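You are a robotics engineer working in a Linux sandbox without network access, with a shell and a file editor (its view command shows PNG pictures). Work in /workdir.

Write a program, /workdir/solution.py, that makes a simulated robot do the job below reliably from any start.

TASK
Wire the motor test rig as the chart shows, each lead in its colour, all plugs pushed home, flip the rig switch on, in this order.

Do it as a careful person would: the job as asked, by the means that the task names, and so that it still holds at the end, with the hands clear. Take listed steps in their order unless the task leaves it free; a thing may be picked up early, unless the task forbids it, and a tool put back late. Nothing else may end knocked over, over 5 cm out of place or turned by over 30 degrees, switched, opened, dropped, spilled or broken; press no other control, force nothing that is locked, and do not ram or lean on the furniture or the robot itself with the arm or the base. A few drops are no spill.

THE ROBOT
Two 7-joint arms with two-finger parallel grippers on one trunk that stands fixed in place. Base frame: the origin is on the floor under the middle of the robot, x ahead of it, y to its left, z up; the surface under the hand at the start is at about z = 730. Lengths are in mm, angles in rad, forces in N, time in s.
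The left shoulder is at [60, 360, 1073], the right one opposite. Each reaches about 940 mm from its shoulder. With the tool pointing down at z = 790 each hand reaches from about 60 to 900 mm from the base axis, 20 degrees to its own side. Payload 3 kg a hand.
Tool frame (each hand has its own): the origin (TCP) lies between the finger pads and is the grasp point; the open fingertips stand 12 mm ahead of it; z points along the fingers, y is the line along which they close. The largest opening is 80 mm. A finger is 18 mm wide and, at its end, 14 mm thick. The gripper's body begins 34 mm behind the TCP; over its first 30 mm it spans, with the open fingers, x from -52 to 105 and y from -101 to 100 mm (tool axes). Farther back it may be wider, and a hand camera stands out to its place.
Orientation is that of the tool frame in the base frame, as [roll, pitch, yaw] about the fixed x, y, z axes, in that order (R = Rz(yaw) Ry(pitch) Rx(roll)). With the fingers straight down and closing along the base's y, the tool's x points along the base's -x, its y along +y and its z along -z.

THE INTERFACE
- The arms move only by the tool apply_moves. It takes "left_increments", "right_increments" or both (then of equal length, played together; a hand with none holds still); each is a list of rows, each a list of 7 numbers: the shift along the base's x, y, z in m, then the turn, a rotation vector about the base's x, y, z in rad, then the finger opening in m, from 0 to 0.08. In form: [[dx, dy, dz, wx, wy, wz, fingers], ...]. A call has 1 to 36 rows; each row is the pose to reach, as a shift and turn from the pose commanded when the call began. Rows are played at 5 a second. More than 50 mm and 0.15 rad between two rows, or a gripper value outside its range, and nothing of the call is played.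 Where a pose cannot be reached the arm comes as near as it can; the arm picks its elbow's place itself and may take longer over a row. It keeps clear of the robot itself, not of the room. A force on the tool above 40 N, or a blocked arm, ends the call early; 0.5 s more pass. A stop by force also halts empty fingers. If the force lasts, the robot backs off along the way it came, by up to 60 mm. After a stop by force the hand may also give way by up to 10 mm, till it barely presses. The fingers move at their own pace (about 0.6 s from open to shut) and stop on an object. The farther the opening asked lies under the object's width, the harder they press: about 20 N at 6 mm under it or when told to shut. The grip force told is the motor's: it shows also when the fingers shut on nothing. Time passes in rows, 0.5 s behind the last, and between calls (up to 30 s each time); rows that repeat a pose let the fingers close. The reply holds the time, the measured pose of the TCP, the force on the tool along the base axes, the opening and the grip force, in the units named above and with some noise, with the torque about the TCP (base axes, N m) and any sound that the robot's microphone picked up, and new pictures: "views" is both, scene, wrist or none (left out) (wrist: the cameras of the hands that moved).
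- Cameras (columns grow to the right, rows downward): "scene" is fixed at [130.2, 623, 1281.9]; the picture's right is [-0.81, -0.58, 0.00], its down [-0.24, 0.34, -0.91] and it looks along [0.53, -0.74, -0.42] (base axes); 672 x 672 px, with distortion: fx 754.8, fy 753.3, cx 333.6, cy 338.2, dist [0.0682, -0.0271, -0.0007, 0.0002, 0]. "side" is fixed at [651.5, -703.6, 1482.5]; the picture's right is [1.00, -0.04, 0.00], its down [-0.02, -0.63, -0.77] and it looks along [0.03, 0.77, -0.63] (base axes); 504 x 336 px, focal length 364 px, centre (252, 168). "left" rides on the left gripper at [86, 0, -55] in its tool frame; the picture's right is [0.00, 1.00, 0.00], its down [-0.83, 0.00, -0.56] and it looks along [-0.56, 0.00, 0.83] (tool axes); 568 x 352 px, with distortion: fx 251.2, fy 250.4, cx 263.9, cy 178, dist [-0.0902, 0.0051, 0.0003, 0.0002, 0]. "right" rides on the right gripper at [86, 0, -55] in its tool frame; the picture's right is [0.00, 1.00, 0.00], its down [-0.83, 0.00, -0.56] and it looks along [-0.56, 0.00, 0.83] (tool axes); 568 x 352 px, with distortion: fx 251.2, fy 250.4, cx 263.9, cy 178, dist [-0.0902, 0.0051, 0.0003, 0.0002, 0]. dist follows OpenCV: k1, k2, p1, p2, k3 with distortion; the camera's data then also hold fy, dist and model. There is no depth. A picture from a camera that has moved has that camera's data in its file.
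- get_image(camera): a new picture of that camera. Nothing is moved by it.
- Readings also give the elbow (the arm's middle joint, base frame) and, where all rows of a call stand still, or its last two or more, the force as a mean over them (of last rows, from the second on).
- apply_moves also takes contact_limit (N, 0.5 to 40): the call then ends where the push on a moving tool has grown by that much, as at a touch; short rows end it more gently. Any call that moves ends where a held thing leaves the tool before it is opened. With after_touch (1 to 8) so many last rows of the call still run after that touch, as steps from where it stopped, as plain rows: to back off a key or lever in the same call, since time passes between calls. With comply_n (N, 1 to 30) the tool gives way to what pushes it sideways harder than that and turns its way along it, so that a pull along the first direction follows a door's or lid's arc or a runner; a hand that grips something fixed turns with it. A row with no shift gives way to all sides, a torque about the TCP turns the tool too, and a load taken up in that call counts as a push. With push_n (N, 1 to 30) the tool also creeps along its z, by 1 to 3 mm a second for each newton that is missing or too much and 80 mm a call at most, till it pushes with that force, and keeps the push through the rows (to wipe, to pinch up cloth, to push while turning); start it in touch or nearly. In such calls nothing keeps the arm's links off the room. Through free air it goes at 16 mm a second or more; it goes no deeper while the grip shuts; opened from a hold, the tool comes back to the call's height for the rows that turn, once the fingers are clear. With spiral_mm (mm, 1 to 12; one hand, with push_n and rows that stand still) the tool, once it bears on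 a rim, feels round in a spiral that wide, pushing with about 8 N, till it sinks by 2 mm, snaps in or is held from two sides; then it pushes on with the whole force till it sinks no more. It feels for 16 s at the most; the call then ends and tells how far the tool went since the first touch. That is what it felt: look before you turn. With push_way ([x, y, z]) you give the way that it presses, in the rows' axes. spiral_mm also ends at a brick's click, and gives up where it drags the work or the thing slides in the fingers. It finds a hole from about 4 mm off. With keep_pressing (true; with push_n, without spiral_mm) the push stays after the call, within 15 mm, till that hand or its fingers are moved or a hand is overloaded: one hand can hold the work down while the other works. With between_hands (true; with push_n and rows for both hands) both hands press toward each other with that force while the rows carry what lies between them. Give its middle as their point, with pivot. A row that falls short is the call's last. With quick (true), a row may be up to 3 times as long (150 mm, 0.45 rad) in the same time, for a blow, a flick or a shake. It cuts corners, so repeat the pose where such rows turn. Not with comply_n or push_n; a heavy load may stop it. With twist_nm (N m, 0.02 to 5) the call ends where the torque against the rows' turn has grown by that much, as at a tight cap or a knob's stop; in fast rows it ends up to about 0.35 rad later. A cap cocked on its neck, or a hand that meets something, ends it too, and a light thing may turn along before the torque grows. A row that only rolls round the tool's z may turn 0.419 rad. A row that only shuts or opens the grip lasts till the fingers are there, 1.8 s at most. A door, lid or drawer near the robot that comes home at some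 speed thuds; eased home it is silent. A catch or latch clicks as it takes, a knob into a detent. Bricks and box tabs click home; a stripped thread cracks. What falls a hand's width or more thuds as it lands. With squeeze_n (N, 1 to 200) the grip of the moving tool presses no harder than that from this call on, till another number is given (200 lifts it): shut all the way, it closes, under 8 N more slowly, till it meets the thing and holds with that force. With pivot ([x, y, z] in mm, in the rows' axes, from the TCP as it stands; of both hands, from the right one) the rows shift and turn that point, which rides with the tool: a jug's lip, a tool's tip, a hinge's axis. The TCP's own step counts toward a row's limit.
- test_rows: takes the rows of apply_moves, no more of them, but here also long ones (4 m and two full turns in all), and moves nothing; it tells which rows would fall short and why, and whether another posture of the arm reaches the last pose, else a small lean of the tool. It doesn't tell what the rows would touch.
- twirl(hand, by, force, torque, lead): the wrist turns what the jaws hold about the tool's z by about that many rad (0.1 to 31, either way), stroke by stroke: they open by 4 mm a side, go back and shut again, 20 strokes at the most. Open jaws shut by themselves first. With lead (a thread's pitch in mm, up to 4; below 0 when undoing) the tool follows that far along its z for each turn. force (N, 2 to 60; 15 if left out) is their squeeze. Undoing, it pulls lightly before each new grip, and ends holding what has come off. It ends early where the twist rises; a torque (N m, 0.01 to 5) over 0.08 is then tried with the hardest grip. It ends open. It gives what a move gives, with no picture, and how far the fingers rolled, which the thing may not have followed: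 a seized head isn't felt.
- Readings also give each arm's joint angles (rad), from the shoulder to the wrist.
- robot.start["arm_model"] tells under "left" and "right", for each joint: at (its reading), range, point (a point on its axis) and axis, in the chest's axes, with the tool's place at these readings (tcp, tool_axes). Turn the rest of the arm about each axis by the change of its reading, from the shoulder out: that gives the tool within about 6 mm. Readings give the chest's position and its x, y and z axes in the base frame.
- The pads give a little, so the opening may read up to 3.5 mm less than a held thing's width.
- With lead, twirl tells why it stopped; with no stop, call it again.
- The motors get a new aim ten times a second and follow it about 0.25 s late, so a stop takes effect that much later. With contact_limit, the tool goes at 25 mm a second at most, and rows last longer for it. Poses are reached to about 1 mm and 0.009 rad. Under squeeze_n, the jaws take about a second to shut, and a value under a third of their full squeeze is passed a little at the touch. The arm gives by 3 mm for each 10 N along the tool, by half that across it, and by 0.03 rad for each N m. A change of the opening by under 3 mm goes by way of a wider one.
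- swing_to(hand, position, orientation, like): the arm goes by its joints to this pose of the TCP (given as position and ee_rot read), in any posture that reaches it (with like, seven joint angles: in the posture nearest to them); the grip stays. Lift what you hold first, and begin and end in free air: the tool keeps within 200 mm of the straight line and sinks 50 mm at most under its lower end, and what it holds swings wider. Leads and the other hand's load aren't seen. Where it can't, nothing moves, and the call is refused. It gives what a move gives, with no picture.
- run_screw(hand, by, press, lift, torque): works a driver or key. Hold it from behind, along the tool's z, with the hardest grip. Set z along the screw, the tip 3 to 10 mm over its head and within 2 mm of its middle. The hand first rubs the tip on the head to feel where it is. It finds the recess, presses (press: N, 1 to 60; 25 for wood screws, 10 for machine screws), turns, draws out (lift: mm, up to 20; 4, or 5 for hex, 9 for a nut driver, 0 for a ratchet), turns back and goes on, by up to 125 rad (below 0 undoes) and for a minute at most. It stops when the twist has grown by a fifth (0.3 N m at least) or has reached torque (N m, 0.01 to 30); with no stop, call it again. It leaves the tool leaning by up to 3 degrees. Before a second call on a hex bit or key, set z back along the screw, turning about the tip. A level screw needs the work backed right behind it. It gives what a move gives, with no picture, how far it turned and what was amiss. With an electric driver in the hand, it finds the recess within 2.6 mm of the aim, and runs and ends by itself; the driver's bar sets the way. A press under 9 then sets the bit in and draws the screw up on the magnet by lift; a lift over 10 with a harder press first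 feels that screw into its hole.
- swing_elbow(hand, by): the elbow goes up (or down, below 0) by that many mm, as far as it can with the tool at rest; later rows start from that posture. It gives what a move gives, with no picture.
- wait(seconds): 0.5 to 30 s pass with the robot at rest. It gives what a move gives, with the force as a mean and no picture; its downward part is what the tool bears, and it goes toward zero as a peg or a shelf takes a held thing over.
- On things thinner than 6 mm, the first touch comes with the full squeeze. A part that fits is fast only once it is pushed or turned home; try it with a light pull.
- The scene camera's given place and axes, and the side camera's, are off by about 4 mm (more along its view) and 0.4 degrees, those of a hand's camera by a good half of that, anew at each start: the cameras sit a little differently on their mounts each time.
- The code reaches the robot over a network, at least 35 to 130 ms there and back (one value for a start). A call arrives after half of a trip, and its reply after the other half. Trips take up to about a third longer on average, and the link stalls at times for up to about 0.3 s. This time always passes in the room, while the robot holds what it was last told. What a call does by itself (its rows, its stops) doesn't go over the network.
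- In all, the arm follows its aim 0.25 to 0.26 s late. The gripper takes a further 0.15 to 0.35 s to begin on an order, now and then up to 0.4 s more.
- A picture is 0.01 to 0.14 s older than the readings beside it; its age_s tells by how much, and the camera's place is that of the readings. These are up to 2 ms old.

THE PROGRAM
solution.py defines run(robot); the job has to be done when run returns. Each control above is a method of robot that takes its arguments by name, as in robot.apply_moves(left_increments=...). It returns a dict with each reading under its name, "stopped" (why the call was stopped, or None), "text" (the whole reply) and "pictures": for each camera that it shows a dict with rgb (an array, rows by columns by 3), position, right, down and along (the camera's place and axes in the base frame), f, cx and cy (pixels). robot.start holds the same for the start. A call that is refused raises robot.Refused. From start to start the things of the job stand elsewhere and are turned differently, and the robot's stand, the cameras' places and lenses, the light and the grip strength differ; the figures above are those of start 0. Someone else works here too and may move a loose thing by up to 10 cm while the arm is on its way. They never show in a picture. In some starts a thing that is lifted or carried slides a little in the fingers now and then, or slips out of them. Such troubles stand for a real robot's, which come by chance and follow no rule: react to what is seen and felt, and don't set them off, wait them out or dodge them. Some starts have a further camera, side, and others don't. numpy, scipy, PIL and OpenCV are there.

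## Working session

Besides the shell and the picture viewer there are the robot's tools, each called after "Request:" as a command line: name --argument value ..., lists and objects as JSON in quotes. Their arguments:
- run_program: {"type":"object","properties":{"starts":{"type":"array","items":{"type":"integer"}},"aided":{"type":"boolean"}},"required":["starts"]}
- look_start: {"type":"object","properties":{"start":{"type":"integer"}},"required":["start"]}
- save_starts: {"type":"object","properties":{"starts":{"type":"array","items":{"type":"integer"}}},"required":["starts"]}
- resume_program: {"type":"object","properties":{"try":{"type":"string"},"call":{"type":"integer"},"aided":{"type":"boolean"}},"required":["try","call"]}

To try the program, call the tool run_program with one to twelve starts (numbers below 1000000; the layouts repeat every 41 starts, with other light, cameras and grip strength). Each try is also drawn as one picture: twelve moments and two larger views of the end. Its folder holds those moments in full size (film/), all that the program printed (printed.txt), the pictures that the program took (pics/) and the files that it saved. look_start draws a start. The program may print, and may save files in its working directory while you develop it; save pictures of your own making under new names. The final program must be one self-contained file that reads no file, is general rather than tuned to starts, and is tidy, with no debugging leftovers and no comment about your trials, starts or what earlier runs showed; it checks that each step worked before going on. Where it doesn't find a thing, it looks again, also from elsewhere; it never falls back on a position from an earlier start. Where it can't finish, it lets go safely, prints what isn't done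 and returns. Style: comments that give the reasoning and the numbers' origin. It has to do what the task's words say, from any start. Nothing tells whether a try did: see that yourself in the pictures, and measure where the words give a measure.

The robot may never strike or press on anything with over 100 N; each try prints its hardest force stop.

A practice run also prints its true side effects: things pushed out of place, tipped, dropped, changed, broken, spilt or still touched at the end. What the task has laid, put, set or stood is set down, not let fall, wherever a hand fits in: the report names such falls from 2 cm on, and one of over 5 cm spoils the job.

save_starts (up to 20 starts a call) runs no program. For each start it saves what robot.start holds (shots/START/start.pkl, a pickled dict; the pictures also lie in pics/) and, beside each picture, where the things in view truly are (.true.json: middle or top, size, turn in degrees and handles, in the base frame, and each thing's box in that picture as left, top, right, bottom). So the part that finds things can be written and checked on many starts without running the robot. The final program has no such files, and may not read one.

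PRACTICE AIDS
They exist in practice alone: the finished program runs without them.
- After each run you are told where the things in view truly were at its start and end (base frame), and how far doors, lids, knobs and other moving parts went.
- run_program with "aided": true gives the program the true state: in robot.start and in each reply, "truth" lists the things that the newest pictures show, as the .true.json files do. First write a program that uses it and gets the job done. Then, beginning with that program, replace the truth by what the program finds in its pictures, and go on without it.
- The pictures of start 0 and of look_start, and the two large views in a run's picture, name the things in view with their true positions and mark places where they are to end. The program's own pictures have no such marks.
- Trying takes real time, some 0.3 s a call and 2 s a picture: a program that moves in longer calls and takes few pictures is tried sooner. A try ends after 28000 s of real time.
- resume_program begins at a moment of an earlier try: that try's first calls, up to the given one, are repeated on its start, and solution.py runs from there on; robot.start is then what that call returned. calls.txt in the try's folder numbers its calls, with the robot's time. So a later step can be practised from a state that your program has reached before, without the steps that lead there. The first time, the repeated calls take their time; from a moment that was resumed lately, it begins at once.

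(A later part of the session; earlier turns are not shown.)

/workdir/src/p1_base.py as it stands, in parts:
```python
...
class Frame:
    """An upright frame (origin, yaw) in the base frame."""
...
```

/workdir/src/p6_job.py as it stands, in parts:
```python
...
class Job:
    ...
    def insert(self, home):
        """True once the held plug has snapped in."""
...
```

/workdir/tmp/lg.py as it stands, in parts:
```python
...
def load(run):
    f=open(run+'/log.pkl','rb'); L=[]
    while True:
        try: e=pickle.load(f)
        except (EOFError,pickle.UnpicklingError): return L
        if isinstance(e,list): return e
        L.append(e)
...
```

```bash
cd /workdir && cut -c1-170 runs/014_start27/dev.txt | head -14; python - <<'EOF'
import sys,glob; sys.path.insert(0,'tmp')
from lg import *
for run in ('16','27','38'):
    L=load('runs/013_start'+run); prev=None; n=0
    for r in L:
        h=r['hand']; q=np.array(r[h+'_joint angles']); f=Frame(*r['frame'])
        if np.abs(q[[2,4]]).max()>1.35 and n<14:
            n+=1
            print(run,r['t'],h[0],'<'.join(s for s in r['stack'] if s not in('play','run','call','<listcomp>','<module>','move'))[:36],np.array(r[h+'_position']).round(),q,'elbow',np.array(r[h+'_elbow']).round())
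    print(run,'lowest elbow',min(min(r['left_elbow'][2],r['right_elbow'][2]) for r in L))
EOF
```

```text
left (300, 360, 200) True [305.1 362.1 204.3   1.5   0. ] [-1.002, -1.723, 1.274, 3.032, 1.283, 1.758, 0.569] False
left (200, 360, 200) True [305.  361.8 204.4   1.5  -0. ] [-1.002, -1.721, 1.272, 3.03, 1.281, 1.758, 0.567] False
left (150, 330, 180) True [304.9 361.8 204.4   1.5  -0. ] [-1.002, -1.721, 1.272, 3.03, 1.281, 1.758, 0.567] False
left (260, 200, 200) True [304.5 359.  204.4   1.5   0. ] [-0.99, -1.724, 1.272, 3.032, 1.281, 1.759, 0.579] False
left (450, 200, 200) True [451.6 199.4 200.5   1.5  -0. ] [-1.11, -1.363, 1.424, 2.515, 1.333, 1.489, 1.012] False
parked [430.2, 540.2, 1030.1] [-0.066, -0.389, -0.379, 2.564, -0.173, 0.948, -0.312] int angles: [-0.106, -0.389, -0.337, 2.566, -0.155, 0.951, -0.33]
right_elbow: [9.4, -383.0, 1392.0]
chest position: [-0.0, 0.1, 1073.1]
chest axes: [[1.0, 0.0, 0.0], [0.0, 1.0, 0.0], [0.0, 0.0, 1.0]]
right (300, 360, 200) True [ 306.2 -368.1  202.5    1.4   -0. ] [-1.025, -1.723, 1.283, 3.033, 1.299, 1.754, -2.367] False
right (200, 360, 200) True [ 306.2 -367.9  202.6    1.4    0. ] [-1.026, -1.721, 1.281, 3.033, 1.299, 1.756, -2.367] False
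right (150, 330, 180) True [ 304.8 -367.7  203.5    1.4    0. ] [-1.023, -1.724, 1.274, 3.037, 1.292, 1.758, -2.365] False
right (260, 200, 200) True [ 305.  -360.   203.5    1.5   -0. ] [-0.991, -1.726, 1.278, 3.033, 1.288, 1.759, -2.339] False
right (450, 200, 200) True [ 449.2 -197.6  200.1    1.5   -0. ] [-1.101, -1.363, 1.424, 2.519, 1.33, 1.489, -1.983] False
16 701.3 r travel<look_from<look_down<find<begi [ 540. -399.  883.] [ 2.  -0.6 -2.   2.2 -0.6  1.2  0.4] elbow [ 212. -530. 1307.]
16 706.2 r travel<look_from<look_down<find<begi [ 623. -327.  884.] [ 2.3 -0.8 -2.1  1.8 -0.6  1.3  0.5] elbow [ 286. -499. 1264.]
16 711.6 r travel<look_from<look_down<find<begi [ 542. -259.  884.] [ 2.3 -0.6 -2.1  2.1 -0.5  1.1  0.5] elbow [ 256. -468. 1312.]
16 718.5 r travel<look_from<plug_in<begin_lead< [ 576. -344.  834.] [ 2.2 -0.5 -2.2  2.4 -1.   0.5  0.9] elbow [ 230. -494. 1320.]
16 722.3 r take<plug_in<begin_lead<wire<do<_run [ 574. -346.  756.] [ 2.3 -0.7 -2.4  2.3 -1.4  0.4  1.1] elbow [ 275. -512. 1268.]
16 723.3 r trim<take<plug_in<begin_lead<wire<do [ 576. -345.  756.] [ 2.3 -0.7 -2.4  2.3 -1.4  0.4  1.1] elbow [ 275. -512. 1268.]
16 725.1 r take<plug_in<begin_lead<wire<do<_run [ 574. -344.  744.] [ 2.3 -0.8 -2.4  2.2 -1.5  0.5  1.2] elbow [ 279. -524. 1253.]
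16 726.7 r hold<take<plug_in<begin_lead<wire<do [ 574. -344.  744.] [ 2.3 -0.8 -2.4  2.2 -1.4  0.5  1.2] elbow [ 279. -524. 1253.]
16 730.4 r present<plug_in<begin_lead<wire<do<_ [ 575. -346.  821.] [ 2.1 -0.6 -2.2  2.3 -1.2  0.5  1. ] elbow [ 232. -514. 1304.]
16 735.4 r present<plug_in<begin_lead<wire<do<_ [534. -34. 820.] [ 2.8 -1.  -2.1  1.9 -0.8  1.1  1. ] elbow [ 353. -397. 1216.]
16 737.0 r insert<plug_in<begin_lead<wire<do<_r [620. -54. 811.] [ 2.7 -1.  -2.1  1.9 -1.3  0.9  1.3] elbow [ 355. -412. 1205.]
16 738.6 r insert<plug_in<begin_lead<wire<do<_r [634. -55. 791.] [ 2.7 -1.1 -2.1  1.8 -1.4  0.9  1.3] elbow [ 361. -411. 1184.]
16 743.7 r hold<push_home<insert<plug_in<begin_ [654. -55. 791.] [ 2.8 -1.1 -2.1  1.7 -1.3  0.9  1.2] elbow [ 366. -404. 1172.]
16 745.1 r hold<let_go<leave_socket<plug_in<beg [653. -55. 791.] [ 2.8 -1.1 -2.1  1.7 -1.3  0.9  1.2] elbow [ 370. -407. 1169.]
16 lowest elbow 1140.3
27 620.4 r take<plug_in<begin_lead<wire<do<_run [ 441. -193.  745.] [ 0.3  0.5 -0.1  2.5 -1.5 -0.   1.7] elbow [ 271. -299. 1316.]
27 621.5 r take<plug_in<begin_lead<wire<do<_run [ 442. -194.  744.] [ 0.3  0.5 -0.1  2.5 -1.4  0.   1.7] elbow [ 271. -299. 1316.]
27 623.1 r hold<take<plug_in<begin_lead<wire<do [ 442. -194.  744.] [ 0.3  0.5 -0.1  2.5 -1.4  0.   1.7] elbow [ 271. -299. 1316.]
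27 715.5 l travel<look_from<look_down<look_over [532. 204. 884.] [ 2.4 -0.7 -2.   2.1 -0.5  1.1  0.7] elbow [ 267.  463. 1301.]
27 720.9 l travel<look_from<look_down<look_over [378. 266. 884.] [ 1.6 -0.4 -1.4  2.7 -0.4  1.   0.6] elbow [ 139.  482. 1362.]
27 722.9 l travel<look_from<look_down<look_over [531. 332. 884.] [ 2.1 -0.6 -2.   2.2 -0.5  1.1  0.4] elbow [ 223.  495. 1319.]
27 791.5 l travel<look_from<look_down<find<begi [505. 291. 882.] [ 2.1 -0.5 -2.   2.3 -0.4  1.1  0.5] elbow [ 219.  468. 1340.]
27 796.1 l travel<look_from<look_down<find<begi [423. 361. 884.] [ 1.5 -0.3 -1.6  2.6 -0.4  1.   0.3] elbow [ 135.  474. 1372.]
27 803.0 l travel<look_from<plug_in<begin_lead< [445. 272. 833.] [ 2.3 -0.2 -2.3  2.7 -1.   0.2  1. ] elbow [ 180.  400. 1372.]
27 806.8 l take<plug_in<begin_lead<wire<do<_run [445. 275. 758.] [ 2.4 -0.5 -2.5  2.6 -1.7  0.3  1.5] elbow [ 258.  463. 1311.]
27 807.8 l trim<take<plug_in<begin_lead<wire<do [446. 274. 757.] [ 2.4 -0.6 -2.4  2.6 -1.7  0.3  1.5] elbow [ 258.  473. 1308.]
27 809.5 l take<plug_in<begin_lead<wire<do<_run [446. 275. 744.] [ 2.3 -0.7 -2.4  2.5 -1.8  0.4  1.5] elbow [ 265.  507. 1284.]
27 811.1 l hold<take<plug_in<begin_lead<wire<do [446. 275. 744.] [ 2.3 -0.7 -2.4  2.5 -1.8  0.4  1.5] elbow [ 262.  505. 1284.]
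27 814.8 l present<plug_in<begin_lead<wire<do<_ [446. 276. 824.] [ 2.1 -0.4 -2.1  2.7 -1.3  0.3  1.1] elbow [ 195.  455. 1356.]
27 lowest elbow 1200.6
38 314.2 l move_lead<begin_lead<wire<do<_run_co [460.  25. 997.] [-0.8  0.4  1.6  2.2 -0.5  1.  -0.8] elbow [ 205.  390. 1365.]
38 332.9 l rise<move_lead<begin_lead<wire<do<_r [389. 130. 871.] [-1.1  0.3  1.6  2.7 -0.6  0.5 -0.5] elbow [ 178.  405. 1376.]
38 336.4 l park<use<look_from<look_down<find<be [ 431.  541. 1029.] [-2.4  0.8  2.1  2.5 -0.7  1.2  0.1] elbow [ -40.  541. 1325.]
38 520.2 r rise<move_lead<begin_lead<wire<do<_r [ 447. -370.  872.] [ 1.8  0.3 -1.7  2.7  0.5  0.5 -2. ] elbow [ 126. -278. 1382.]
38 523.8 r park<use<look_from<look_down<find<be [ 430. -541. 1030.] [ 1.6  0.7 -2.1  2.5  0.7  1.1 -1. ] elbow [ 129. -186. 1341.]
38 lowest elbow 1175.9
```

```bash
cd /workdir && ls && cat build.py && wc -l src/*.py && python build.py dev && python -m py_compile solution.py && wc -l solution.py
```

```text
build.py
pics
runs
shots
solution.py
src
src_5lane
start0
tmp
import sys,glob
parts=sorted(glob.glob('src/p[0-9]_*.py'))
out=[]
for p in parts:
    s=open(p).read()
    if '#---\n' in s: s=s.split('#---\n',1)[1]
    out.append(s.strip('\n'))
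text='\n\n\n'.join(out)+'\n'
if sys.argv[1]=='final':
    text=''.join(l for l in text.splitlines(True) if not l.rstrip().endswith('#dev'))
else:
    for extra in sys.argv[2:]: text+='\n\n'+open(extra).read()
    text+='\n\n'+open('src/dev_tail.py').read()
open('solution.py','w').write(text)
print(len(text.split('\n')),'lines')
   29 src/dev_tail.py
  282 src/p1_base.py
   65 src/p2_see.py
  339 src/p3_scene.py
  195 src/p4_arms.py
  145 src/p5_plan.py
  625 src/p6_job.py
 1680 total
1683 lines
1682 solution.py
```

```bash
cd /workdir && cat src/p1_base.py src/p2*.py
```

```text
from collections import namedtuple
from contextlib import suppress
from itertools import combinations, product

import cv2
import numpy as np
from scipy import ndimage
from scipy.optimize import least_squares
from scipy.spatial import cKDTree
from scipy.spatial.transform import Rotation

# --------------------------------------------------------------------------------------
# Sizes, in mm.  The rig frame has its origin on the bench under the middle of the socket
# row; X points into the sockets, Y to the left, Z up.  The sizes of the rig, the leads and
# the hand are measured in rectified hand-camera pictures, unless they are marked as given.
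# --------------------------------------------------------------------------------------
BENCH_Z = 730.0                 # given, and only a first guess: the sockets refine it
SOCKET_NAMES = ("battery +", "battery -", "controller +", "controller -",
                "A", "B", "C", "U", "V", "W")
SOCKET_Y = np.array([189.0, 153, 90, 54, 14, -22, -58, -117, -153, -189])
SOCKET_Z = 53.0
SOCKETS = np.c_[np.zeros(10), SOCKET_Y, np.full(10, SOCKET_Z)]
# What a hand must not touch: X from, X to, Y from, Y to, top.
RIG_BLOCKS = ((-10, 85, -230, 232, 8),        # base board
              (0, 72, -214, 216, 76),         # the three housings
              (27, 70, -35, 65, 90),          # heat sink
              (30, 68, -200, -125, 107),      # motor, a lying cylinder
              (35, 63, -200, -125, 113),
              (42, 58, 158, 184, 90),         # switch knob, in either position
              (85, 400, -400, 400, 60),       # the chart, which leans back
              (130, 400, -400, 400, 330))
CHART_X = 250.0                               # about where its row of dots is
KNOB = np.array([50.0, 176.0, 83.0])          # middle of the switch knob when off
KNOB_TRAVEL = 10.0                            # towards -Y, where the housing says ON

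PLUG_RADIUS = 5.5
PLUG_BARREL = 21.0              # from the shoulder (the face that meets the socket) backwards
PLUG_LENGTH = 30.0              # barrel and taper
PIN_LENGTH = 15.0
CABLE_RADIUS = 2.0
CABLE_LENGTH = 305.0
CABLE_STEP = 5.0                # between the points of a traced cable
LEAD_SPAN = 152.0               # from the bend of a lead lying in a U to its barrels' middles
COLOURS = ("red", "black", "yellow", "blue", "green")
# Hue (degrees) and saturation of the leads, with the bench taken as white.
PAINTS = {"red": (2.0, 0.73), "yellow": (47.0, 0.80), "green": (134.0, 0.60), "blue": (222.0, 0.68)}

FINGER_TIP = 12.0               # given: fingertips ahead of the TCP
FINGER_HALF_WIDTH = 9.0         # given
FINGER_THICKNESS = 14.0         # given
CAMERA_IN_TOOL = np.array([86.0, 0.0, -55.0])                           # given
TOOL_DOWN = np.diag([-1.0, 1.0, -1.0])                                  # given
SIDE = {"left": 1.0, "right": -1.0}


class Trouble(Exception):
    """Something that ends the job; the text says what."""


def unit(v):
    return v / np.maximum(np.linalg.norm(v, axis=-1, keepdims=True), 1e-9)


def wrap(angle):
    return (angle + np.pi) % (2 * np.pi) - np.pi


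def heading(yaw, pitch=0.0):
    return np.array([np.cos(yaw) * np.cos(pitch), np.sin(yaw) * np.cos(pitch), np.sin(pitch)])


def about_z(yaw):
    return Rotation.from_euler("z", yaw).as_matrix()


def tool_axes(yaw, tilt):
    """Fingers down, leaning their tips forward by tilt; the camera trails behind the heading."""
    return about_z(yaw) @ Rotation.from_euler("y", -tilt).as_matrix() @ TOOL_DOWN


def ramp(x, low, high):
    return np.clip((x - low) / (high - low), 0.0, 1.0)


def grid(*axes):
    return np.stack(np.meshgrid(*axes, indexing="ij"), -1)


class Frame:
    """An upright frame (origin, yaw) in the base frame."""

    def __init__(self, origin=(0.0, 0.0, 0.0), yaw=0.0):
        self.origin, self.yaw, self.axes = np.array(origin, float), float(yaw), about_z(yaw)

    def to_base(self, points):
        return np.asarray(points, float) @ self.axes.T + self.origin

    def from_base(self, points):
        return (np.asarray(points, float) - self.origin) @ self.axes


# --------------------------------------------------------------------------------------
# Pictures
# --------------------------------------------------------------------------------------
class View:
    """A hand-camera picture, with its camera placed in a chosen frame."""

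    def __init__(self, reply, hand):
        picture = reply["pictures"][hand]
        self.hand = hand
        self.rgb = np.asarray(picture["rgb"], np.float32)
        self.grey = self.rgb.mean(axis=2)
        self.lens = np.array([[picture["f"], 0, picture["cx"]],
                              [0, picture.get("fy", picture["f"]), picture["cy"]], [0, 0, 1.0]])
        self.dist = np.array(picture.get("dist", np.zeros(5)), float)
        u, _, vt = np.linalg.svd(np.array([picture[k] for k in ("right", "down", "along")], float))
        self.told = np.array(picture["position"], float), u @ vt
        self.tool = (np.array(reply[hand + "_position"], float),
                     Rotation.from_euler("xyz", reply[hand + "_ee_rot"]).as_matrix())
        self.opening = reply[hand + "_grip_width"]
        self.place(Frame(), np.zeros(6))
        self.clear = self.off_fingers(margin=3.5)
        self.maps = None

    def place(self, frame, mount):
        """mount is the camera's error on the hand: shift and turn in the camera's own axes."""
        position, axes = self.told
        self.position = frame.from_base(position + mount[:3] @ axes)
        self.axes = Rotation.from_rotvec(mount[3:]).as_matrix() @ axes @ frame.axes
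        self.tcp, self.tcp_axes = frame.from_base(self.tool[0]), frame.axes.T @ self.tool[1]
        return self

    def project(self, points):
        q = (np.asarray(points, float) - self.position) @ self.axes.T
        depth = np.maximum(q[..., 2], 1e-3)
        # Far outside the picture the lens formula folds back, so it is cut off there.
        x, y = np.clip(q[..., 0] / depth, -1.7, 1.7), np.clip(q[..., 1] / depth, -1.2, 1.2)
        k1, k2, p1, p2, k3 = self.dist
        r2 = x * x + y * y
        radial = 1 + r2 * (k1 + r2 * (k2 + r2 * k3))
        u = x * radial + 2 * p1 * x * y + p2 * (r2 + 2 * x * x)
        v = y * radial + p1 * (r2 + 2 * y * y) + 2 * p2 * x * y
        return np.stack([u * self.lens[0, 0] + self.lens[0, 2],
                         v * self.lens[1, 1] + self.lens[1, 2]], -1)

    def on_plane(self, pixels, axis, value):
        """Where the rays through the pixels meet the plane on which coordinate axis is value."""
        pixels = np.asarray(pixels, float).reshape(-1, 1, 2)
        flat = cv2.undistortPointsIter(pixels, self.lens, self.dist, None, None, (3, 20, 1e-5))
        rays = np.c_[flat.reshape(-1, 2), np.ones(len(pixels))] @ self.axes
        return self.position + rays * ((value - self.position[axis]) / rays[:, axis])[:, None]

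    def sample(self, points, *images):
        """The images' values where the points appear; 0 outside the picture."""
        pixels = self.project(points).astype(np.float32)
        shape, count = pixels.shape[:-1], pixels.size // 2
        rows = np.resize(pixels, (-(-count // 1024), 1024, 2))      # remap limits its width
        values = [cv2.remap(image, rows, None, cv2.INTER_LINEAR) for image in images]
        return [v.reshape((-1,) + v.shape[2:])[:count].reshape(shape + v.shape[2:])
                for v in values]

    def off_fingers(self, margin):
        """1 where the picture shows the room, 0 where it may show the hand's own fingers."""
        mask = np.ones(self.grey.shape, np.float32)
        inner = self.opening / 2 - margin
        tip = [(y, z) for y in (inner, inner + FINGER_THICKNESS + 2 * margin)
               for z in (FINGER_TIP + margin, -10)]
        shank = tip[1::2] + [(inner + 9, -25), (inner + 26 + 2 * margin, -25),
                             (inner + 9, -50), (inner + 26 + 2 * margin, -50)]
        for sign in (-1, 1):
            for outline in (tip, shank):
                corners = np.array([(x, sign * y, z) for y, z in outline for x in (-11, 11)])
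                pixels = self.project(self.tcp + corners @ self.tcp_axes.T)
                cv2.fillConvexPoly(mask, cv2.convexHull(pixels.round().astype(np.int32)), 0.0)
        mask[[0, -1]] = mask[:, [0, -1]] = 0
        return mask


# --------------------------------------------------------------------------------------
# The rig: found by its row of ten sockets, each a dark hole in a light ring
# --------------------------------------------------------------------------------------
def find_rig(views):
    """A first estimate of the rig frame from distant views, or None."""
    step = 2.0
    xs, ys = np.arange(400, 950, step), np.arange(-600, 600, step)
    spots = grid(xs, ys, [BENCH_Z + SOCKET_Z])[:, :, 0]
    turn = np.arange(8) * np.pi / 4
    circle = np.c_[np.zeros(8), np.cos(turn), np.sin(turn)]
    likeness = np.zeros(spots.shape[:2], np.float32)
    for view in views:
        light = np.log(view.grey + 10)
        hole, clear = view.sample(spots, light, view.clear)
        ring = np.array([view.sample(spots + 5.3 * c, light)[0] for c in circle])
        wall = np.array([view.sample(spots + 11 * c, light)[0] for c in circle[[0, 4, 5, 6, 7]]])
        # A ring is lighter than its hole all the way round, and no darker than the housing.
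        contrast = np.sort(ring, axis=0)[1] - hole + np.minimum(ring.mean(0) - wall.mean(0), 0)
        likeness = np.maximum(likeness, np.clip(contrast, 0, 0.25) / 0.25 * (clear > 0.99))
    likeness = ndimage.maximum_filter(likeness, (5, 3))
    best = (0.0, None)
    for yaw in np.arange(-0.5, 0.501, 0.01):
        def row_sum(offsets):
            shifts = np.round(np.outer(offsets, [-np.sin(yaw), np.cos(yaw)]) / step).astype(int)
            return sum(np.roll(likeness, -s, (0, 1)) for s in shifts)
        # Print and fins answer everywhere; sockets answer only at their own spacing.
        score = row_sum(SOCKET_Y) - row_sum((SOCKET_Y[1:] + SOCKET_Y[:-1]) / 2)
        score = ndimage.gaussian_filter(score, 1.0)
        i, j = np.unravel_index(score.argmax(), score.shape)
        if score[i, j] > best[0]:
            best = (score[i, j], Frame((xs[i], ys[j], BENCH_Z), yaw))
    return best[1] if best[0] > 4.0 else None


def find_sockets(view, reach):
    """{socket number: pixel} for the empty sockets seen within reach mm of where they belong."""
    step, radius = 0.25, 9.0              # the ring ends at 7.5 mm and its label begins at 9.5
    half = int(radius / step)
    rings = np.hypot(*np.mgrid[-half:half + 1, -half:half + 1]) * step
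    bands = [((rings >= r) & (rings < r + 1)).astype(np.float32) for r in np.arange(radius)]
    disc = sum(bands)
    span = np.arange(-(reach + radius), reach + radius + step / 2, step)
    found = {}
    for number, socket in enumerate(SOCKETS):
        patch, clear = view.sample(socket + grid([0.0], span, span)[0], view.grey, view.clear)

        def mean(image, kernel):
            return cv2.matchTemplate(image, kernel / kernel.sum(), cv2.TM_CCORR)
        # The middle is where most of the patch's variance is explained by the radius alone.
        patch = patch - patch.mean()
        means, level = [mean(patch, band) for band in bands], mean(patch, disc)
        explained = sum(band.sum() * (m - level) ** 2 for band, m in zip(bands, means)) / disc.sum()
        score = explained / (mean(patch * patch, disc) - level ** 2 + 4)
        score *= (means[5] - means[0] > 6) & (mean(clear, disc) > 0.999)
        i, j = np.unravel_index(score.argmax(), score.shape)
        around = score[max(i - 1, 0):i + 2, max(j - 1, 0):j + 2]
        if score[i, j] < 0.7 or around.shape != (3, 3) or around.min() <= 0:
            continue
        peak = [k + (a - c) / (2 * (a - 2 * b + c) - 1e-9)
                for k, (a, b, c) in ((i, around[:, 1]), (j, around[1]))]
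        found[number] = view.project(socket + np.r_[0, np.array(peak) * step - reach])
    return found


def fit_rig(views, frame, mounts, bench_z, bench_spread):
    """Fit the rig frame and both cameras' mounting errors to the sockets in all views.

    Views from different hand orientations tell the two apart.  The mounts are held towards
    zero by their given spread, a good half of 4 mm and 0.4 degrees.  Only the height can't
    be told from a camera's error, so it is held towards bench_z.
    Returns the frame, the mounts and how many sightings agree with them for each hand.
    """
    spread = np.tile([2.5, 2.5, 3.5, 0.005, 0.005, 0.005], 2)
    pixel_noise = 0.3

    def unpack(p):
        errors = p[4:] * spread
        return Frame(p[:3], p[3] / 200), {"left": errors[:6], "right": errors[6:]}

    def misses(p):
        rig, errors = unpack(p)
        return [view.place(rig, errors[view.hand]).project(SOCKETS[k]) - pixel
                for view, k, pixel in sightings]

    def costs(p):
        # The arcsinh keeps a false sighting from pulling at the rest.
        seen = np.arcsinh(np.vstack(misses(p)).ravel() / pixel_noise)
        return np.r_[seen, p[4:], (p[2] - bench_z) / bench_spread]

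    p = np.r_[frame.origin, frame.yaw * 200, np.r_[mounts["left"], mounts["right"]] / spread]
    for reach in (12.0, 3.0):
        frame, mounts = unpack(p)
        sightings = []
        for view in views:
            found = find_sockets(view.place(frame, mounts[view.hand]), reach)
            if found:
                sightings.append((view, list(found), np.array(list(found.values()))))
        if not sightings:
            return frame, mounts, dict.fromkeys(SIDE, 0)
        p = least_squares(costs, p).x
    agree = dict.fromkeys(SIDE, 0)
    for (view, _, _), miss in zip(sightings, misses(p)):
        agree[view.hand] += int((np.linalg.norm(miss, axis=1) < 1.0).sum())
    return (*unpack(p), agree)
from p1_base import *
#---
# --------------------------------------------------------------------------------------
# Colours and the chart
# --------------------------------------------------------------------------------------
def colour_masks(rgb, white, size):
    """For each lead colour, the share of each pixel that shows it.

    Dividing by white removes exposure and colour cast.  The hand's shadow halves the light,
    so darkness is judged against the picture with all that is under size pixels painted over.
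    """
    image = (rgb / np.maximum(white, 1)).astype(np.float32)
    hue, saturation, value = cv2.split(cv2.cvtColor(image, cv2.COLOR_RGB2HSV))
    disc = cv2.getStructuringElement(cv2.MORPH_ELLIPSE, (int(size) | 1,) * 2)
    around = cv2.morphologyEx(cv2.GaussianBlur(value, (0, 0), 0.7), cv2.MORPH_CLOSE, disc)
    shade = value / around.clip(0.1, 1.15)
    masks = {"black": ramp(shade, 0.72, 0.35) * ramp(saturation * shade, 0.22, 0.12)}
    for colour, (own_hue, own_saturation) in PAINTS.items():
        # Wood and cardboard (hue 30 to 36) lie close to yellow, hence its narrow band.
        band = (11.0, 7.0) if colour == "yellow" else (24.0, 14.0)
        masks[colour] = (ramp(np.abs((hue - own_hue + 180) % 360 - 180), *band)
                         * ramp(saturation / own_saturation, 0.25, 0.85) * ramp(shade, 0.15, 0.3))
    return masks


def depth_inside(mask):
    """For each pixel of a mask, its distance from the edge."""
    return cv2.distanceTransform(mask.astype(np.uint8), cv2.DIST_L2, 5).clip(0, 99)


def read_chart(views):
    """{colour: its two socket numbers} from the chart's row of ten dots, or None.

    The dots stand in the order of the sockets, each in the colour of its lead.  The views
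    are from one spot, so they fit together on any plane; a pixel of the mosaic is 1 mm.
    """
    plane = grid([CHART_X], np.arange(330, -330, -1.0), np.arange(70, 280, 1.0))[0]
    samples = [view.sample(plane, view.rgb, view.clear) for view in views]
    weight = sum(clear for _, clear in samples)
    rgb = sum(rgb * clear[..., None] for rgb, clear in samples) / np.maximum(weight, 1e-3)[..., None]
    seen = weight > 0.5
    if seen[230:430].mean() < 0.3:
        return None
    paper = np.median(rgb[230:430][seen[230:430]], axis=0)
    dots = []
    for colour, mask in colour_masks(np.where(seen[..., None], rgb, paper), paper, 25).items():
        depth = cv2.GaussianBlur(depth_inside(mask > 0.4), (0, 0), 1.0)
        peaks, count = ndimage.label((depth == ndimage.maximum_filter(depth, 15)) & (depth > 3.5))
        dots += [(depth[spot], spot, colour)
                 for spot in ndimage.maximum_position(depth, peaks, range(1, count + 1))]
    dots.sort(reverse=True)
    best = (0.0, None)
    for (_, first, _), (_, last, _) in combinations(dots, 2):
        span = np.subtract(last, first)
        if abs(span[0]) < 150 or abs(span[1]) > 0.2 * abs(span[0]):
            continue
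        across = unit(np.array([-span[1], span[0]], float))
        row = [dot for dot in dots if abs(np.subtract(dot[1], first) @ across) < 4][:10]
        colours = [colour for _, _, colour in sorted(row, key=lambda dot: dot[1])]
        wiring = {c: tuple(n for n, k in enumerate(colours) if k == c) for c in COLOURS}
        # The dots are all of one size, and thicker than the lines and letters round them.
        if all(len(pair) == 2 for pair in wiring.values()) and row[-1][0] > max(
                best[0], 0.6 * row[0][0]):
            best = (row[-1][0], wiring)
    return best[1]
```

```bash
cd /workdir && cat src/p3*.py
```

```text
from p2_see import *
#---
# --------------------------------------------------------------------------------------
# The leads in space, from several views.  A plug is [X, Y, Z, yaw, pitch] of its barrel's
# middle and the way that its pin points.
# --------------------------------------------------------------------------------------
def plug_way(plug):
    yaw, pitch = plug[..., 3], plug[..., 4]
    return np.stack([np.cos(yaw) * np.cos(pitch), np.sin(yaw) * np.cos(pitch), np.sin(pitch)], -1)


def on_plug(plug, behind):
    """The point on a plug's axis so far behind its shoulder."""
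    return plug[..., :3] + plug_way(plug) * (PLUG_BARREL / 2 - behind)


def seated_plug(socket):
    return np.r_[SOCKETS[socket] - [PLUG_BARREL / 2, 0, 0], 0.0, 0.0]


def plug_radius(behind):
    return np.interp(behind, [PLUG_BARREL, PLUG_LENGTH], [PLUG_RADIUS, CABLE_RADIUS + 0.6])


def descend(cost, start, sizes, rounds):
    """Pattern search: cost takes many parameter rows at once; the steps halve when stuck."""
    pattern = grid(*[[0, -1, 1]] * len(start)).reshape(-1, len(start)) * sizes
    best, value = np.array(start, float), np.inf
    for level in range(rounds):
        for _ in range(4):
            tries = best + pattern / 2 ** level
            values = cost(tries)
            best, value = tries[values.argmin()], values.min()
            if values.argmin() == 0:
                break
    return best, value


def find_bench_edge(views):
    """X of the bench's front edge: where the brightness steps, all along the rig."""
    xs = np.arange(-420, -200, 1.0)
    spots = grid(xs, np.arange(-250, 250, 5.0), [0.0])[:, :, 0]
    steps = np.zeros(len(xs) - 4)
    for view in views:
        light, clear = view.sample(spots, np.log(view.grey + 10), view.clear)
        steps += ((light[4:] - light[:-4]) * (np.minimum(clear[4:], clear[:-4]) > 0.99)).sum(1)
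    return xs[np.abs(steps).argmax() + 2]


class Sight:
    """What one view says about each colour: for every pixel the distance to the colour's
    edge (below 0 inside), whether the view can tell, and whether another lead is in front."""

    def __init__(self, view):
        self.view = view
        clear = view.clear
        spots = grid(np.arange(-280, -20, 6.0), np.arange(-250, 300, 6.0), [0.0]).reshape(-1, 3)
        bench, shown = view.sample(spots, view.rgb, view.clear)
        bench = bench[shown > 0.99] if (shown > 0.99).sum() > 50 else view.rgb.reshape(-1, 3)
        size = view.lens[0, 0] * 26 / max(view.position[2], 80)         # two plugs side by side
        masks = colour_masks(view.rgb, np.median(bench, axis=0), size)
        # Blue and black can't be told from the housings and their shadows.
        off_rig = clear.copy()
        for x0, x1, y0, y1, top in RIG_BLOCKS[1:5]:
            edges = view.project(grid([x0 - 1.0, x1], np.linspace(y0, y1, 15), [0.0, top]))
            cv2.fillConvexPoly(off_rig, cv2.convexHull(edges.reshape(-1, 2).astype(np.int32)), 0.0)
        tells = {c: off_rig if c in ("blue", "black") else clear for c in COLOURS}
        shows = {c: (masks[c] * tells[c] > 0.45).astype(np.uint8) for c in COLOURS}
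        # Slivers of shadow beside other leads are not black cable; glints are no holes.
        square = np.ones((3, 3), np.uint8)
        painted = cv2.dilate(sum(shows[c] for c in PAINTS), square)
        shows["black"] = cv2.morphologyEx(shows["black"], cv2.MORPH_CLOSE, square)
        shows["black"] &= cv2.morphologyEx(shows["black"], cv2.MORPH_OPEN, square) | (painted == 0)
        bridge = cv2.getStructuringElement(cv2.MORPH_ELLIPSE, (int(size * 0.4) | 1,) * 2)
        self.maps = {}
        for colour, own in shows.items():
            hidden = (cv2.dilate(sum(shows[c] for c in COLOURS if c != colour), square) > 0) & (own == 0)
            whole = (own > 0) | (hidden & (cv2.morphologyEx(own, cv2.MORPH_CLOSE, bridge) > 0))
            edge = np.where(whole, 0.5 - depth_inside(whole), depth_inside(~whole) - 0.5)
            self.maps[colour] = np.dstack([edge, tells[colour], hidden]).astype(np.float32)
        lumps = cv2.morphologyEx(shows["black"], cv2.MORPH_OPEN, bridge) > 0
        self.maps["black lumps"] = np.dstack([depth_inside(~lumps) - 0.5, off_rig, 0 * off_rig])

    def read(self, colour, points):
        """At each point: mm to the colour's edge, 1 if the view can tell, 1 if hidden."""
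        values = self.view.sample(points, self.maps[colour])[0]
        scale = np.abs((points - self.view.position) @ self.view.axes[2]) / self.view.lens[0, 0]
        return values[..., 0] * scale, 1.0 * (values[..., 1] > 0.99), values[..., 2]

    def plug_misfit(self, colour, plugs):
        """Summed misfit of the plugs' outlines, and the number of points that were in view."""
        way = plug_way(plugs)[:, None]
        ray = unit(plugs[:, None, :3] - self.view.position)
        side = unit(np.cross(way, ray))
        over = np.cross(way, side)
        over *= -np.sign((over * ray).sum(-1, keepdims=True) * (way * ray).sum(-1, keepdims=True))
        flank = np.array([2.5, 7, 11.5, 16, 20, 24, 27.5])
        rim = np.radians([30, 50, 130, 150])              # the pin hides the middle of the rim
        core = np.array([7.0, 13, 19, 36, 42])            # the last two lie on the cable
        behind = np.r_[flank, flank, np.full(4, 0.5), core]
        sideways = np.r_[plug_radius(flank), -plug_radius(flank), PLUG_RADIUS * np.cos(rim), 0 * core]
        upwards = np.r_[0 * flank, 0 * flank, PLUG_RADIUS * np.sin(rim), 0 * core]
        points = (plugs[:, None, :3] + way * (PLUG_BARREL / 2 - behind)[:, None]
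                  + side * sideways[:, None] + over * upwards[:, None])
        edge, tells, hidden = self.read(colour, points)
        miss = edge - np.r_[np.zeros(18), -4.8, -4.8, -4.8, -1.0, -1.0]
        miss[:, 18:21] = np.maximum(miss[:, 18:21], 0)
        miss[:, 21:] = np.sign(miss[:, 21:]) * np.maximum(np.abs(miss[:, 21:]) - 1, 0)
        misfit = miss ** 2 / (miss ** 2 + 1.5 ** 2)
        weight = np.r_[np.ones(14), np.full(4, 2.0), np.ones(5)] * tells
        return (weight * np.minimum(misfit, 1 - 0.6 * hidden)).sum(1), weight.sum(1)


class Lead:
    """A lead as it was last seen.  Its curve begins at a loose end, if it has one."""

    def __init__(self, colour, plugs, curve, seen=slice(None)):
        self.colour, self.plugs, self.curve = colour, plugs, curve
        along = np.arange(-PIN_LENGTH, PLUG_LENGTH, 3.0)[:, None]
        self.ends = np.reshape([on_plug(plug, along) for plug in plugs], (-1, 3))
        self.pins = np.reshape([on_plug(plug, along[:5]) for plug in plugs], (-1, 3))
        self.cable = curve[seen]
        self.points = np.r_[self.ends, self.cable]


def distances(points, others):
    """From each of the points to the nearest of the others."""
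    return cKDTree(np.r_[others, np.full((1, others.shape[1]), 1e4)]).query(points)[0]


class Scene:
    """Several sights of the leads, taken while nothing moved, and what is known of the leads."""

    def __init__(self, sights, leads):
        self.sights, self.leads = list(sights), leads

    def gap(self, colour, points):
        """A lower bound on the distance in mm from each point to the lead of that colour."""
        gap = np.full(points.shape[:-1], -99.0)
        count = np.zeros(points.shape[:-1])
        for sight in self.sights:
            edge, tells, _ = sight.read(colour, points)
            gap, count = np.where(tells > 0, np.maximum(gap, edge), gap), count + tells
        # One view alone can't place anything that is off the bench.
        gap = np.where((count > 1) | ((count == 1) & (points[..., 2] < 12)), gap, 30.0)
        if colour in self.leads:
            # The pins are bare metal, and the bench's seams and edge look like black cable.
            gap = np.minimum(gap, distances(points, self.leads[colour].pins) - CABLE_RADIUS)
            if colour == "black":
                gap = np.maximum(gap, distances(points, self.leads[colour].points) - 50)
                gap = np.minimum(gap, self.gap("black lumps", points))
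        return gap

    def lying_over(self, colour, points):
        """The colours of the leads that pass over any of these points of a lead."""
        _, tells, hidden = np.stack([sight.read(colour, points) for sight in self.sights], axis=1)
        beneath = (tells * hidden).sum(0) > 0.6 * np.maximum(tells.sum(0), 1)
        column = points[:, None] + np.outer(np.r_[4, np.arange(16, 60, 4)], [0, 0, 1])
        # The views can't tell 4 mm of height, but they show which cable hides the other.
        return {other for other in COLOURS if other != colour
                for met in [self.gap(other, column) < 0.3] if (met[:, 0] & beneath).any() or met[:, 1:].any()}

    def plug_misfit(self, colour, plugs):
        """About 0.1 for a true plug, over 0.4 for anything else."""
        sums = np.sum([sight.plug_misfit(colour, plugs) for sight in self.sights], axis=0)
        lowest = plugs[:, 2] - PLUG_RADIUS - PLUG_BARREL / 2 * np.abs(np.sin(plugs[:, 4]))
        # Where the views leave it open, a plug lies flat on the bench.
        resting = 0.05 * np.maximum(-lowest, 0) + 0.015 * np.tanh((plugs[:, 2] - PLUG_RADIUS) / 3)
        return (sums[0] + 5.0) / (sums[1] + 8.0) + resting + 0.03 * np.abs(plugs[:, 4])

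    def fit_plug(self, colour, guess):
        return descend(lambda plugs: self.plug_misfit(colour, plugs), guess,
                       [2.0, 2.0, 2.0, 0.16, 0.16], 4)

    def plugs(self, colour, bench_edge, hints=()):
        """[(misfit, plug)] for what looks like loose plugs of a colour, the surest first."""
        spots = grid(np.arange(bench_edge + 8, 110, 2.0), np.arange(-380, 380, 2.0),
                     [PLUG_RADIUS, 11])
        total, count, bulk = np.zeros((3,) + spots.shape[:-1])
        for sight in self.sights:
            edge, tells, _ = sight.read(colour, spots)
            total, count = total + tells * np.clip(-edge, 0, 5), count + tells
            bulk += tells * (edge < -13)                # thicker than two plugs side by side
        thickness = total / np.maximum(count, 1) * (count > 1)
        thickness[(spots[..., 0] > -10) & (np.abs(spots[..., 1]) < 230)] = 0        # the rig
        thickness[ndimage.maximum_filter(bulk > 0.5 * count, (17, 17, 1))] = 0
        # Beads and blocks on the bench are as thick, so many spots get a rough trial first.
        rough = []
        while len(rough) < 30 and thickness.max() > 2.8:
            spot = spots[np.unravel_index(thickness.argmax(), thickness.shape)]
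            thickness[np.linalg.norm(spots - spot, axis=-1) < 10] = 0
            tries = np.array([np.r_[spot + along * heading(yaw), yaw, 0]
                              for along in range(-8, 9, 2)
                              for yaw in np.arange(-np.pi, np.pi, np.pi / 18)])
            misfit = self.plug_misfit(colour, tries)
            first = tries[misfit.argmin()]
            turned = np.abs(wrap(tries[:, 3] - first[3])) > 2
            rough.append((misfit.min(), first, tries[turned][misfit[turned].argmin()]))
        rough.sort(key=lambda trial: trial[0])
        guesses = list(hints) + [guess for trial in rough[:6] for guess in trial[1:]]
        found = []
        for plug, misfit in sorted((self.fit_plug(colour, g) for g in guesses), key=lambda f: f[1]):
            views = sum(sight.read(colour, plug[None, :3])[1][0] for sight in self.sights)
            at_socket = np.linalg.norm(SOCKETS - on_plug(plug, 0), axis=1).min() < 20
            if (misfit < 0.4 and views > 1 and not at_socket
                    and all(np.linalg.norm(plug[:3] - other[:3]) > 9 for _, other in found)):
                found.append((misfit, np.r_[plug[:3], wrap(plug[3]), plug[4]]))
        return found

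    def lead(self, colour, bench_edge, sockets):
        """The lead of a colour, or None; the sockets are those that hold an end of it."""
        ends = [(0.15, seated_plug(socket)) for socket in sockets]
        hidden = (0.65, None)           # a plug that isn't to be seen is worse than any that is
        hints = list(self.leads[colour].plugs) if colour in self.leads else []
        if len(sockets) == 2:
            pairs = [ends]
        elif sockets:
            # The cable also leads to a plug that doesn't lie on the bench.
            curve, _ = self.trace(colour, ends[0][1])
            x, y, z = way = unit(curve[-1] - curve[-4])
            hints.append(np.r_[curve[-1] + way * (PLUG_LENGTH - PLUG_BARREL / 2),
                               np.arctan2(y, x), np.arcsin(z)])
            pairs = product(self.plugs(colour, bench_edge, hints)[:2] + [hidden], ends)
        else:
            pairs = combinations(self.plugs(colour, bench_edge, hints)[:3] + [hidden], 2)
        least_doubt, lead = 1.25, None
        for (misfit, plug), (other_misfit, other) in pairs:
            if misfit + other_misfit + 0.2 > least_doubt:
                continue
            if plug is None:
                curve, cable_misfit = self.trace(colour, other)
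                curve = curve[::-1]
            else:
                curve, cable_misfit = self.trace(colour, plug, other)
            # Two clear plugs are proof enough, even if much of the cable is out of sight.
            doubt = misfit + other_misfit + 0.25 * min(cable_misfit, 2.6)
            if doubt < least_doubt:
                loose = [p for p in (plug, other)[:2 - len(sockets)] if p is not None]
                seen = self.cable_misfit(colour, curve) < 3
                least_doubt, lead = doubt, Lead(colour, loose, curve, seen)
                lead.doubt = (misfit, other_misfit, cable_misfit)  #dev
        return lead

    def plug_gap(self, colour, socket):
        """How many mm a plug of the colour stands out of the socket, or None if there is none."""
        gaps = np.arange(-2, PIN_LENGTH, 0.25)
        tries = seated_plug(socket) + grid(-gaps, [-0.6, 0, 0.6], [0.0], [0.0], [0.0]).reshape(-1, 5)
        misfit = self.plug_misfit(colour, tries)
        self.last = misfit.min()  #dev
        return gaps[misfit.argmin() // 3] if misfit.min() < 0.42 else None

    def cable_misfit(self, colour, points):
        """mm by which the points miss the middle of a cable, on average over the views."""
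        total, count = np.full(len(points), 1.0), np.full(len(points), 0.5)
        for sight in self.sights:
            edge, tells, hidden = sight.read(colour, points)
            miss = np.minimum(np.clip(edge + CABLE_RADIUS, 0, 6), 6 - 4.2 * hidden)
            total, count = total + tells * miss, count + tells
        return total / count

    def trace(self, colour, plug, end=None):
        """The cable from a plug on, as points 5 mm apart, and its mean misfit.

        A beam search over smooth curves of the cable's length; with end, the other plug.
        """
        step, width = CABLE_STEP, 250
        cone = np.array([(0.0, 0.0)] + [(bend, turn) for bend, count in ((0.11, 6), (0.24, 10), (0.42, 12))
                                        for turn in np.arange(count) * 2 * np.pi / count])
        curves, ways, costs = on_plug(plug, PLUG_LENGTH)[None, None], -plug_way(plug)[None], np.zeros(1)
        best = (np.inf, None)
        for count in range(1, int(CABLE_LENGTH / step) + (4 if end is not None else 1)):
            level = unit(np.cross(ways, [0.01, 0.02, 1.0]))[:, None]
            aside = level * np.cos(cone[:, 1:]) + np.cross(ways[:, None], level) * np.sin(cone[:, 1:])
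            ways = (ways[:, None] * np.cos(cone[:, :1]) + aside * np.sin(cone[:, :1])).reshape(-1, 3)
            parents = np.repeat(np.arange(len(curves)), len(cone))
            points = curves[parents, -1] + step * ways
            # Bends cost a little; so does height, as the views can't always tell it.
            costs = ((costs[:, None] + 5 * cone[:, 0] ** 2).ravel() + self.cable_misfit(colour, points)
                     + 0.15 * np.tanh((points[:, 2] - CABLE_RADIUS) / 5) + np.maximum(1.5 - points[:, 2], 0))
            if end is not None:
                # No curve may stray farther from its end than the rest of the cable reaches.
                left = np.linalg.norm(points - on_plug(end, PLUG_LENGTH), axis=1)
                costs += 0.3 * np.maximum(left - (CABLE_LENGTH + 20 - count * step), 0)
            order = np.argsort(costs)[:12 * width]
            cells = np.c_[points[order] / 1.5, ways[order] / 0.3].round()      # keeps the beam wide
            keep = order[np.sort(np.unique(cells, axis=0, return_index=True)[1])[:width]]
            curves = np.concatenate([curves[parents[keep]], points[keep, None]], axis=1)
            ways, costs = ways[keep], costs[keep]
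            if end is not None and count * step > CABLE_LENGTH - 25:
                totals = costs + left[keep]
                best = min(best, (totals.min() / count, curves[totals.argmin()]), key=lambda b: b[0])
        return (best[1], best[0]) if end is not None else (curves[0], costs[0] / count)


def held_plug(view, colour, guess):
    """The plug between the pads, seen with the bench behind it; None if none is there.

    The camera looks along the plug at 26 degrees, so its outline grows by 1 mm for every
    3 degrees of pitch.  How far it is from the camera hardly shows, and is left to the guess.
    """
    ray = unit(guess[:3] - view.position)
    across, up = np.meshgrid(np.arange(-6, 6.1, 0.4), np.arange(-24, 20, 0.4))
    side = view.tcp_axes[:, 1]
    spots = guess[:3] + across[..., None] * side + up[..., None] * np.cross(ray, side)
    rgb, clear = view.sample(spots, view.rgb, view.off_fingers(margin=0.6))
    # The bench is lighter beyond the plug than in the hand's shadow.
    for half in (up > 0, up <= 0):
        rgb[half] /= np.maximum(np.percentile(rgb[half & (clear > 0.99)], 85, axis=0), 1)
    # Each of the five colours is dark in at least one channel, and the bench in none.
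    lightest = rgb.min(axis=2)
    own = np.median(lightest[(np.abs(up) < 3) & (np.abs(across) < 3.5)])
    if own > 0.6:
        return None
    shows = ramp(lightest, 0.8, own)
    # The cable, in the middle, would pass for more of the plug.
    weight = ((shows - 0.5) * clear * ((up > 0) | (np.abs(across) > 2.6))).ravel()
    rays = unit(spots.reshape(-1, 3) - view.position)[weight != 0]
    behind = np.arange(0, PLUG_LENGTH + 1, 3.0)

    def plugs_for(changes):
        return guess + changes @ [[*plug_way(guess), 0, 0], [0, 0, 1, 0, 0], [0, 0, 0, 0, 1]]

    def cost(changes):
        costs = changes ** 2 @ [0.05, 0.15, 0]
        for number, plug in enumerate(plugs_for(changes)):
            way, centres = plug_way(plug), on_plug(plug, behind[:, None]) - view.position
            crossings = rays[:, None] * np.outer(1 / (rays @ way), centres @ way)[..., None]
            outside = (np.linalg.norm(crossings - centres, axis=2) - plug_radius(behind)).min(1)
            costs[number] -= 0.4 ** 2 * ramp(outside, 0.4, -0.4) @ weight[weight != 0]
        return costs
    return plugs_for(descend(cost, np.zeros(3), [1.5, 1.5, 0.1], 4)[0])


def knob_y(view):
    """Y of the red switch knob, seen from in front of it; None if it isn't to be seen."""
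    spots = KNOB + grid(np.arange(-12, 16, 0.5), np.arange(-30, 20, 0.5), [4.0])[:, :, 0]
    edge, tells, _ = Sight(view).read("red", spots)
    red = (edge < 0) & (tells > 0)
    return spots[red][:, 1].mean() if red.sum() > 300 else None
```

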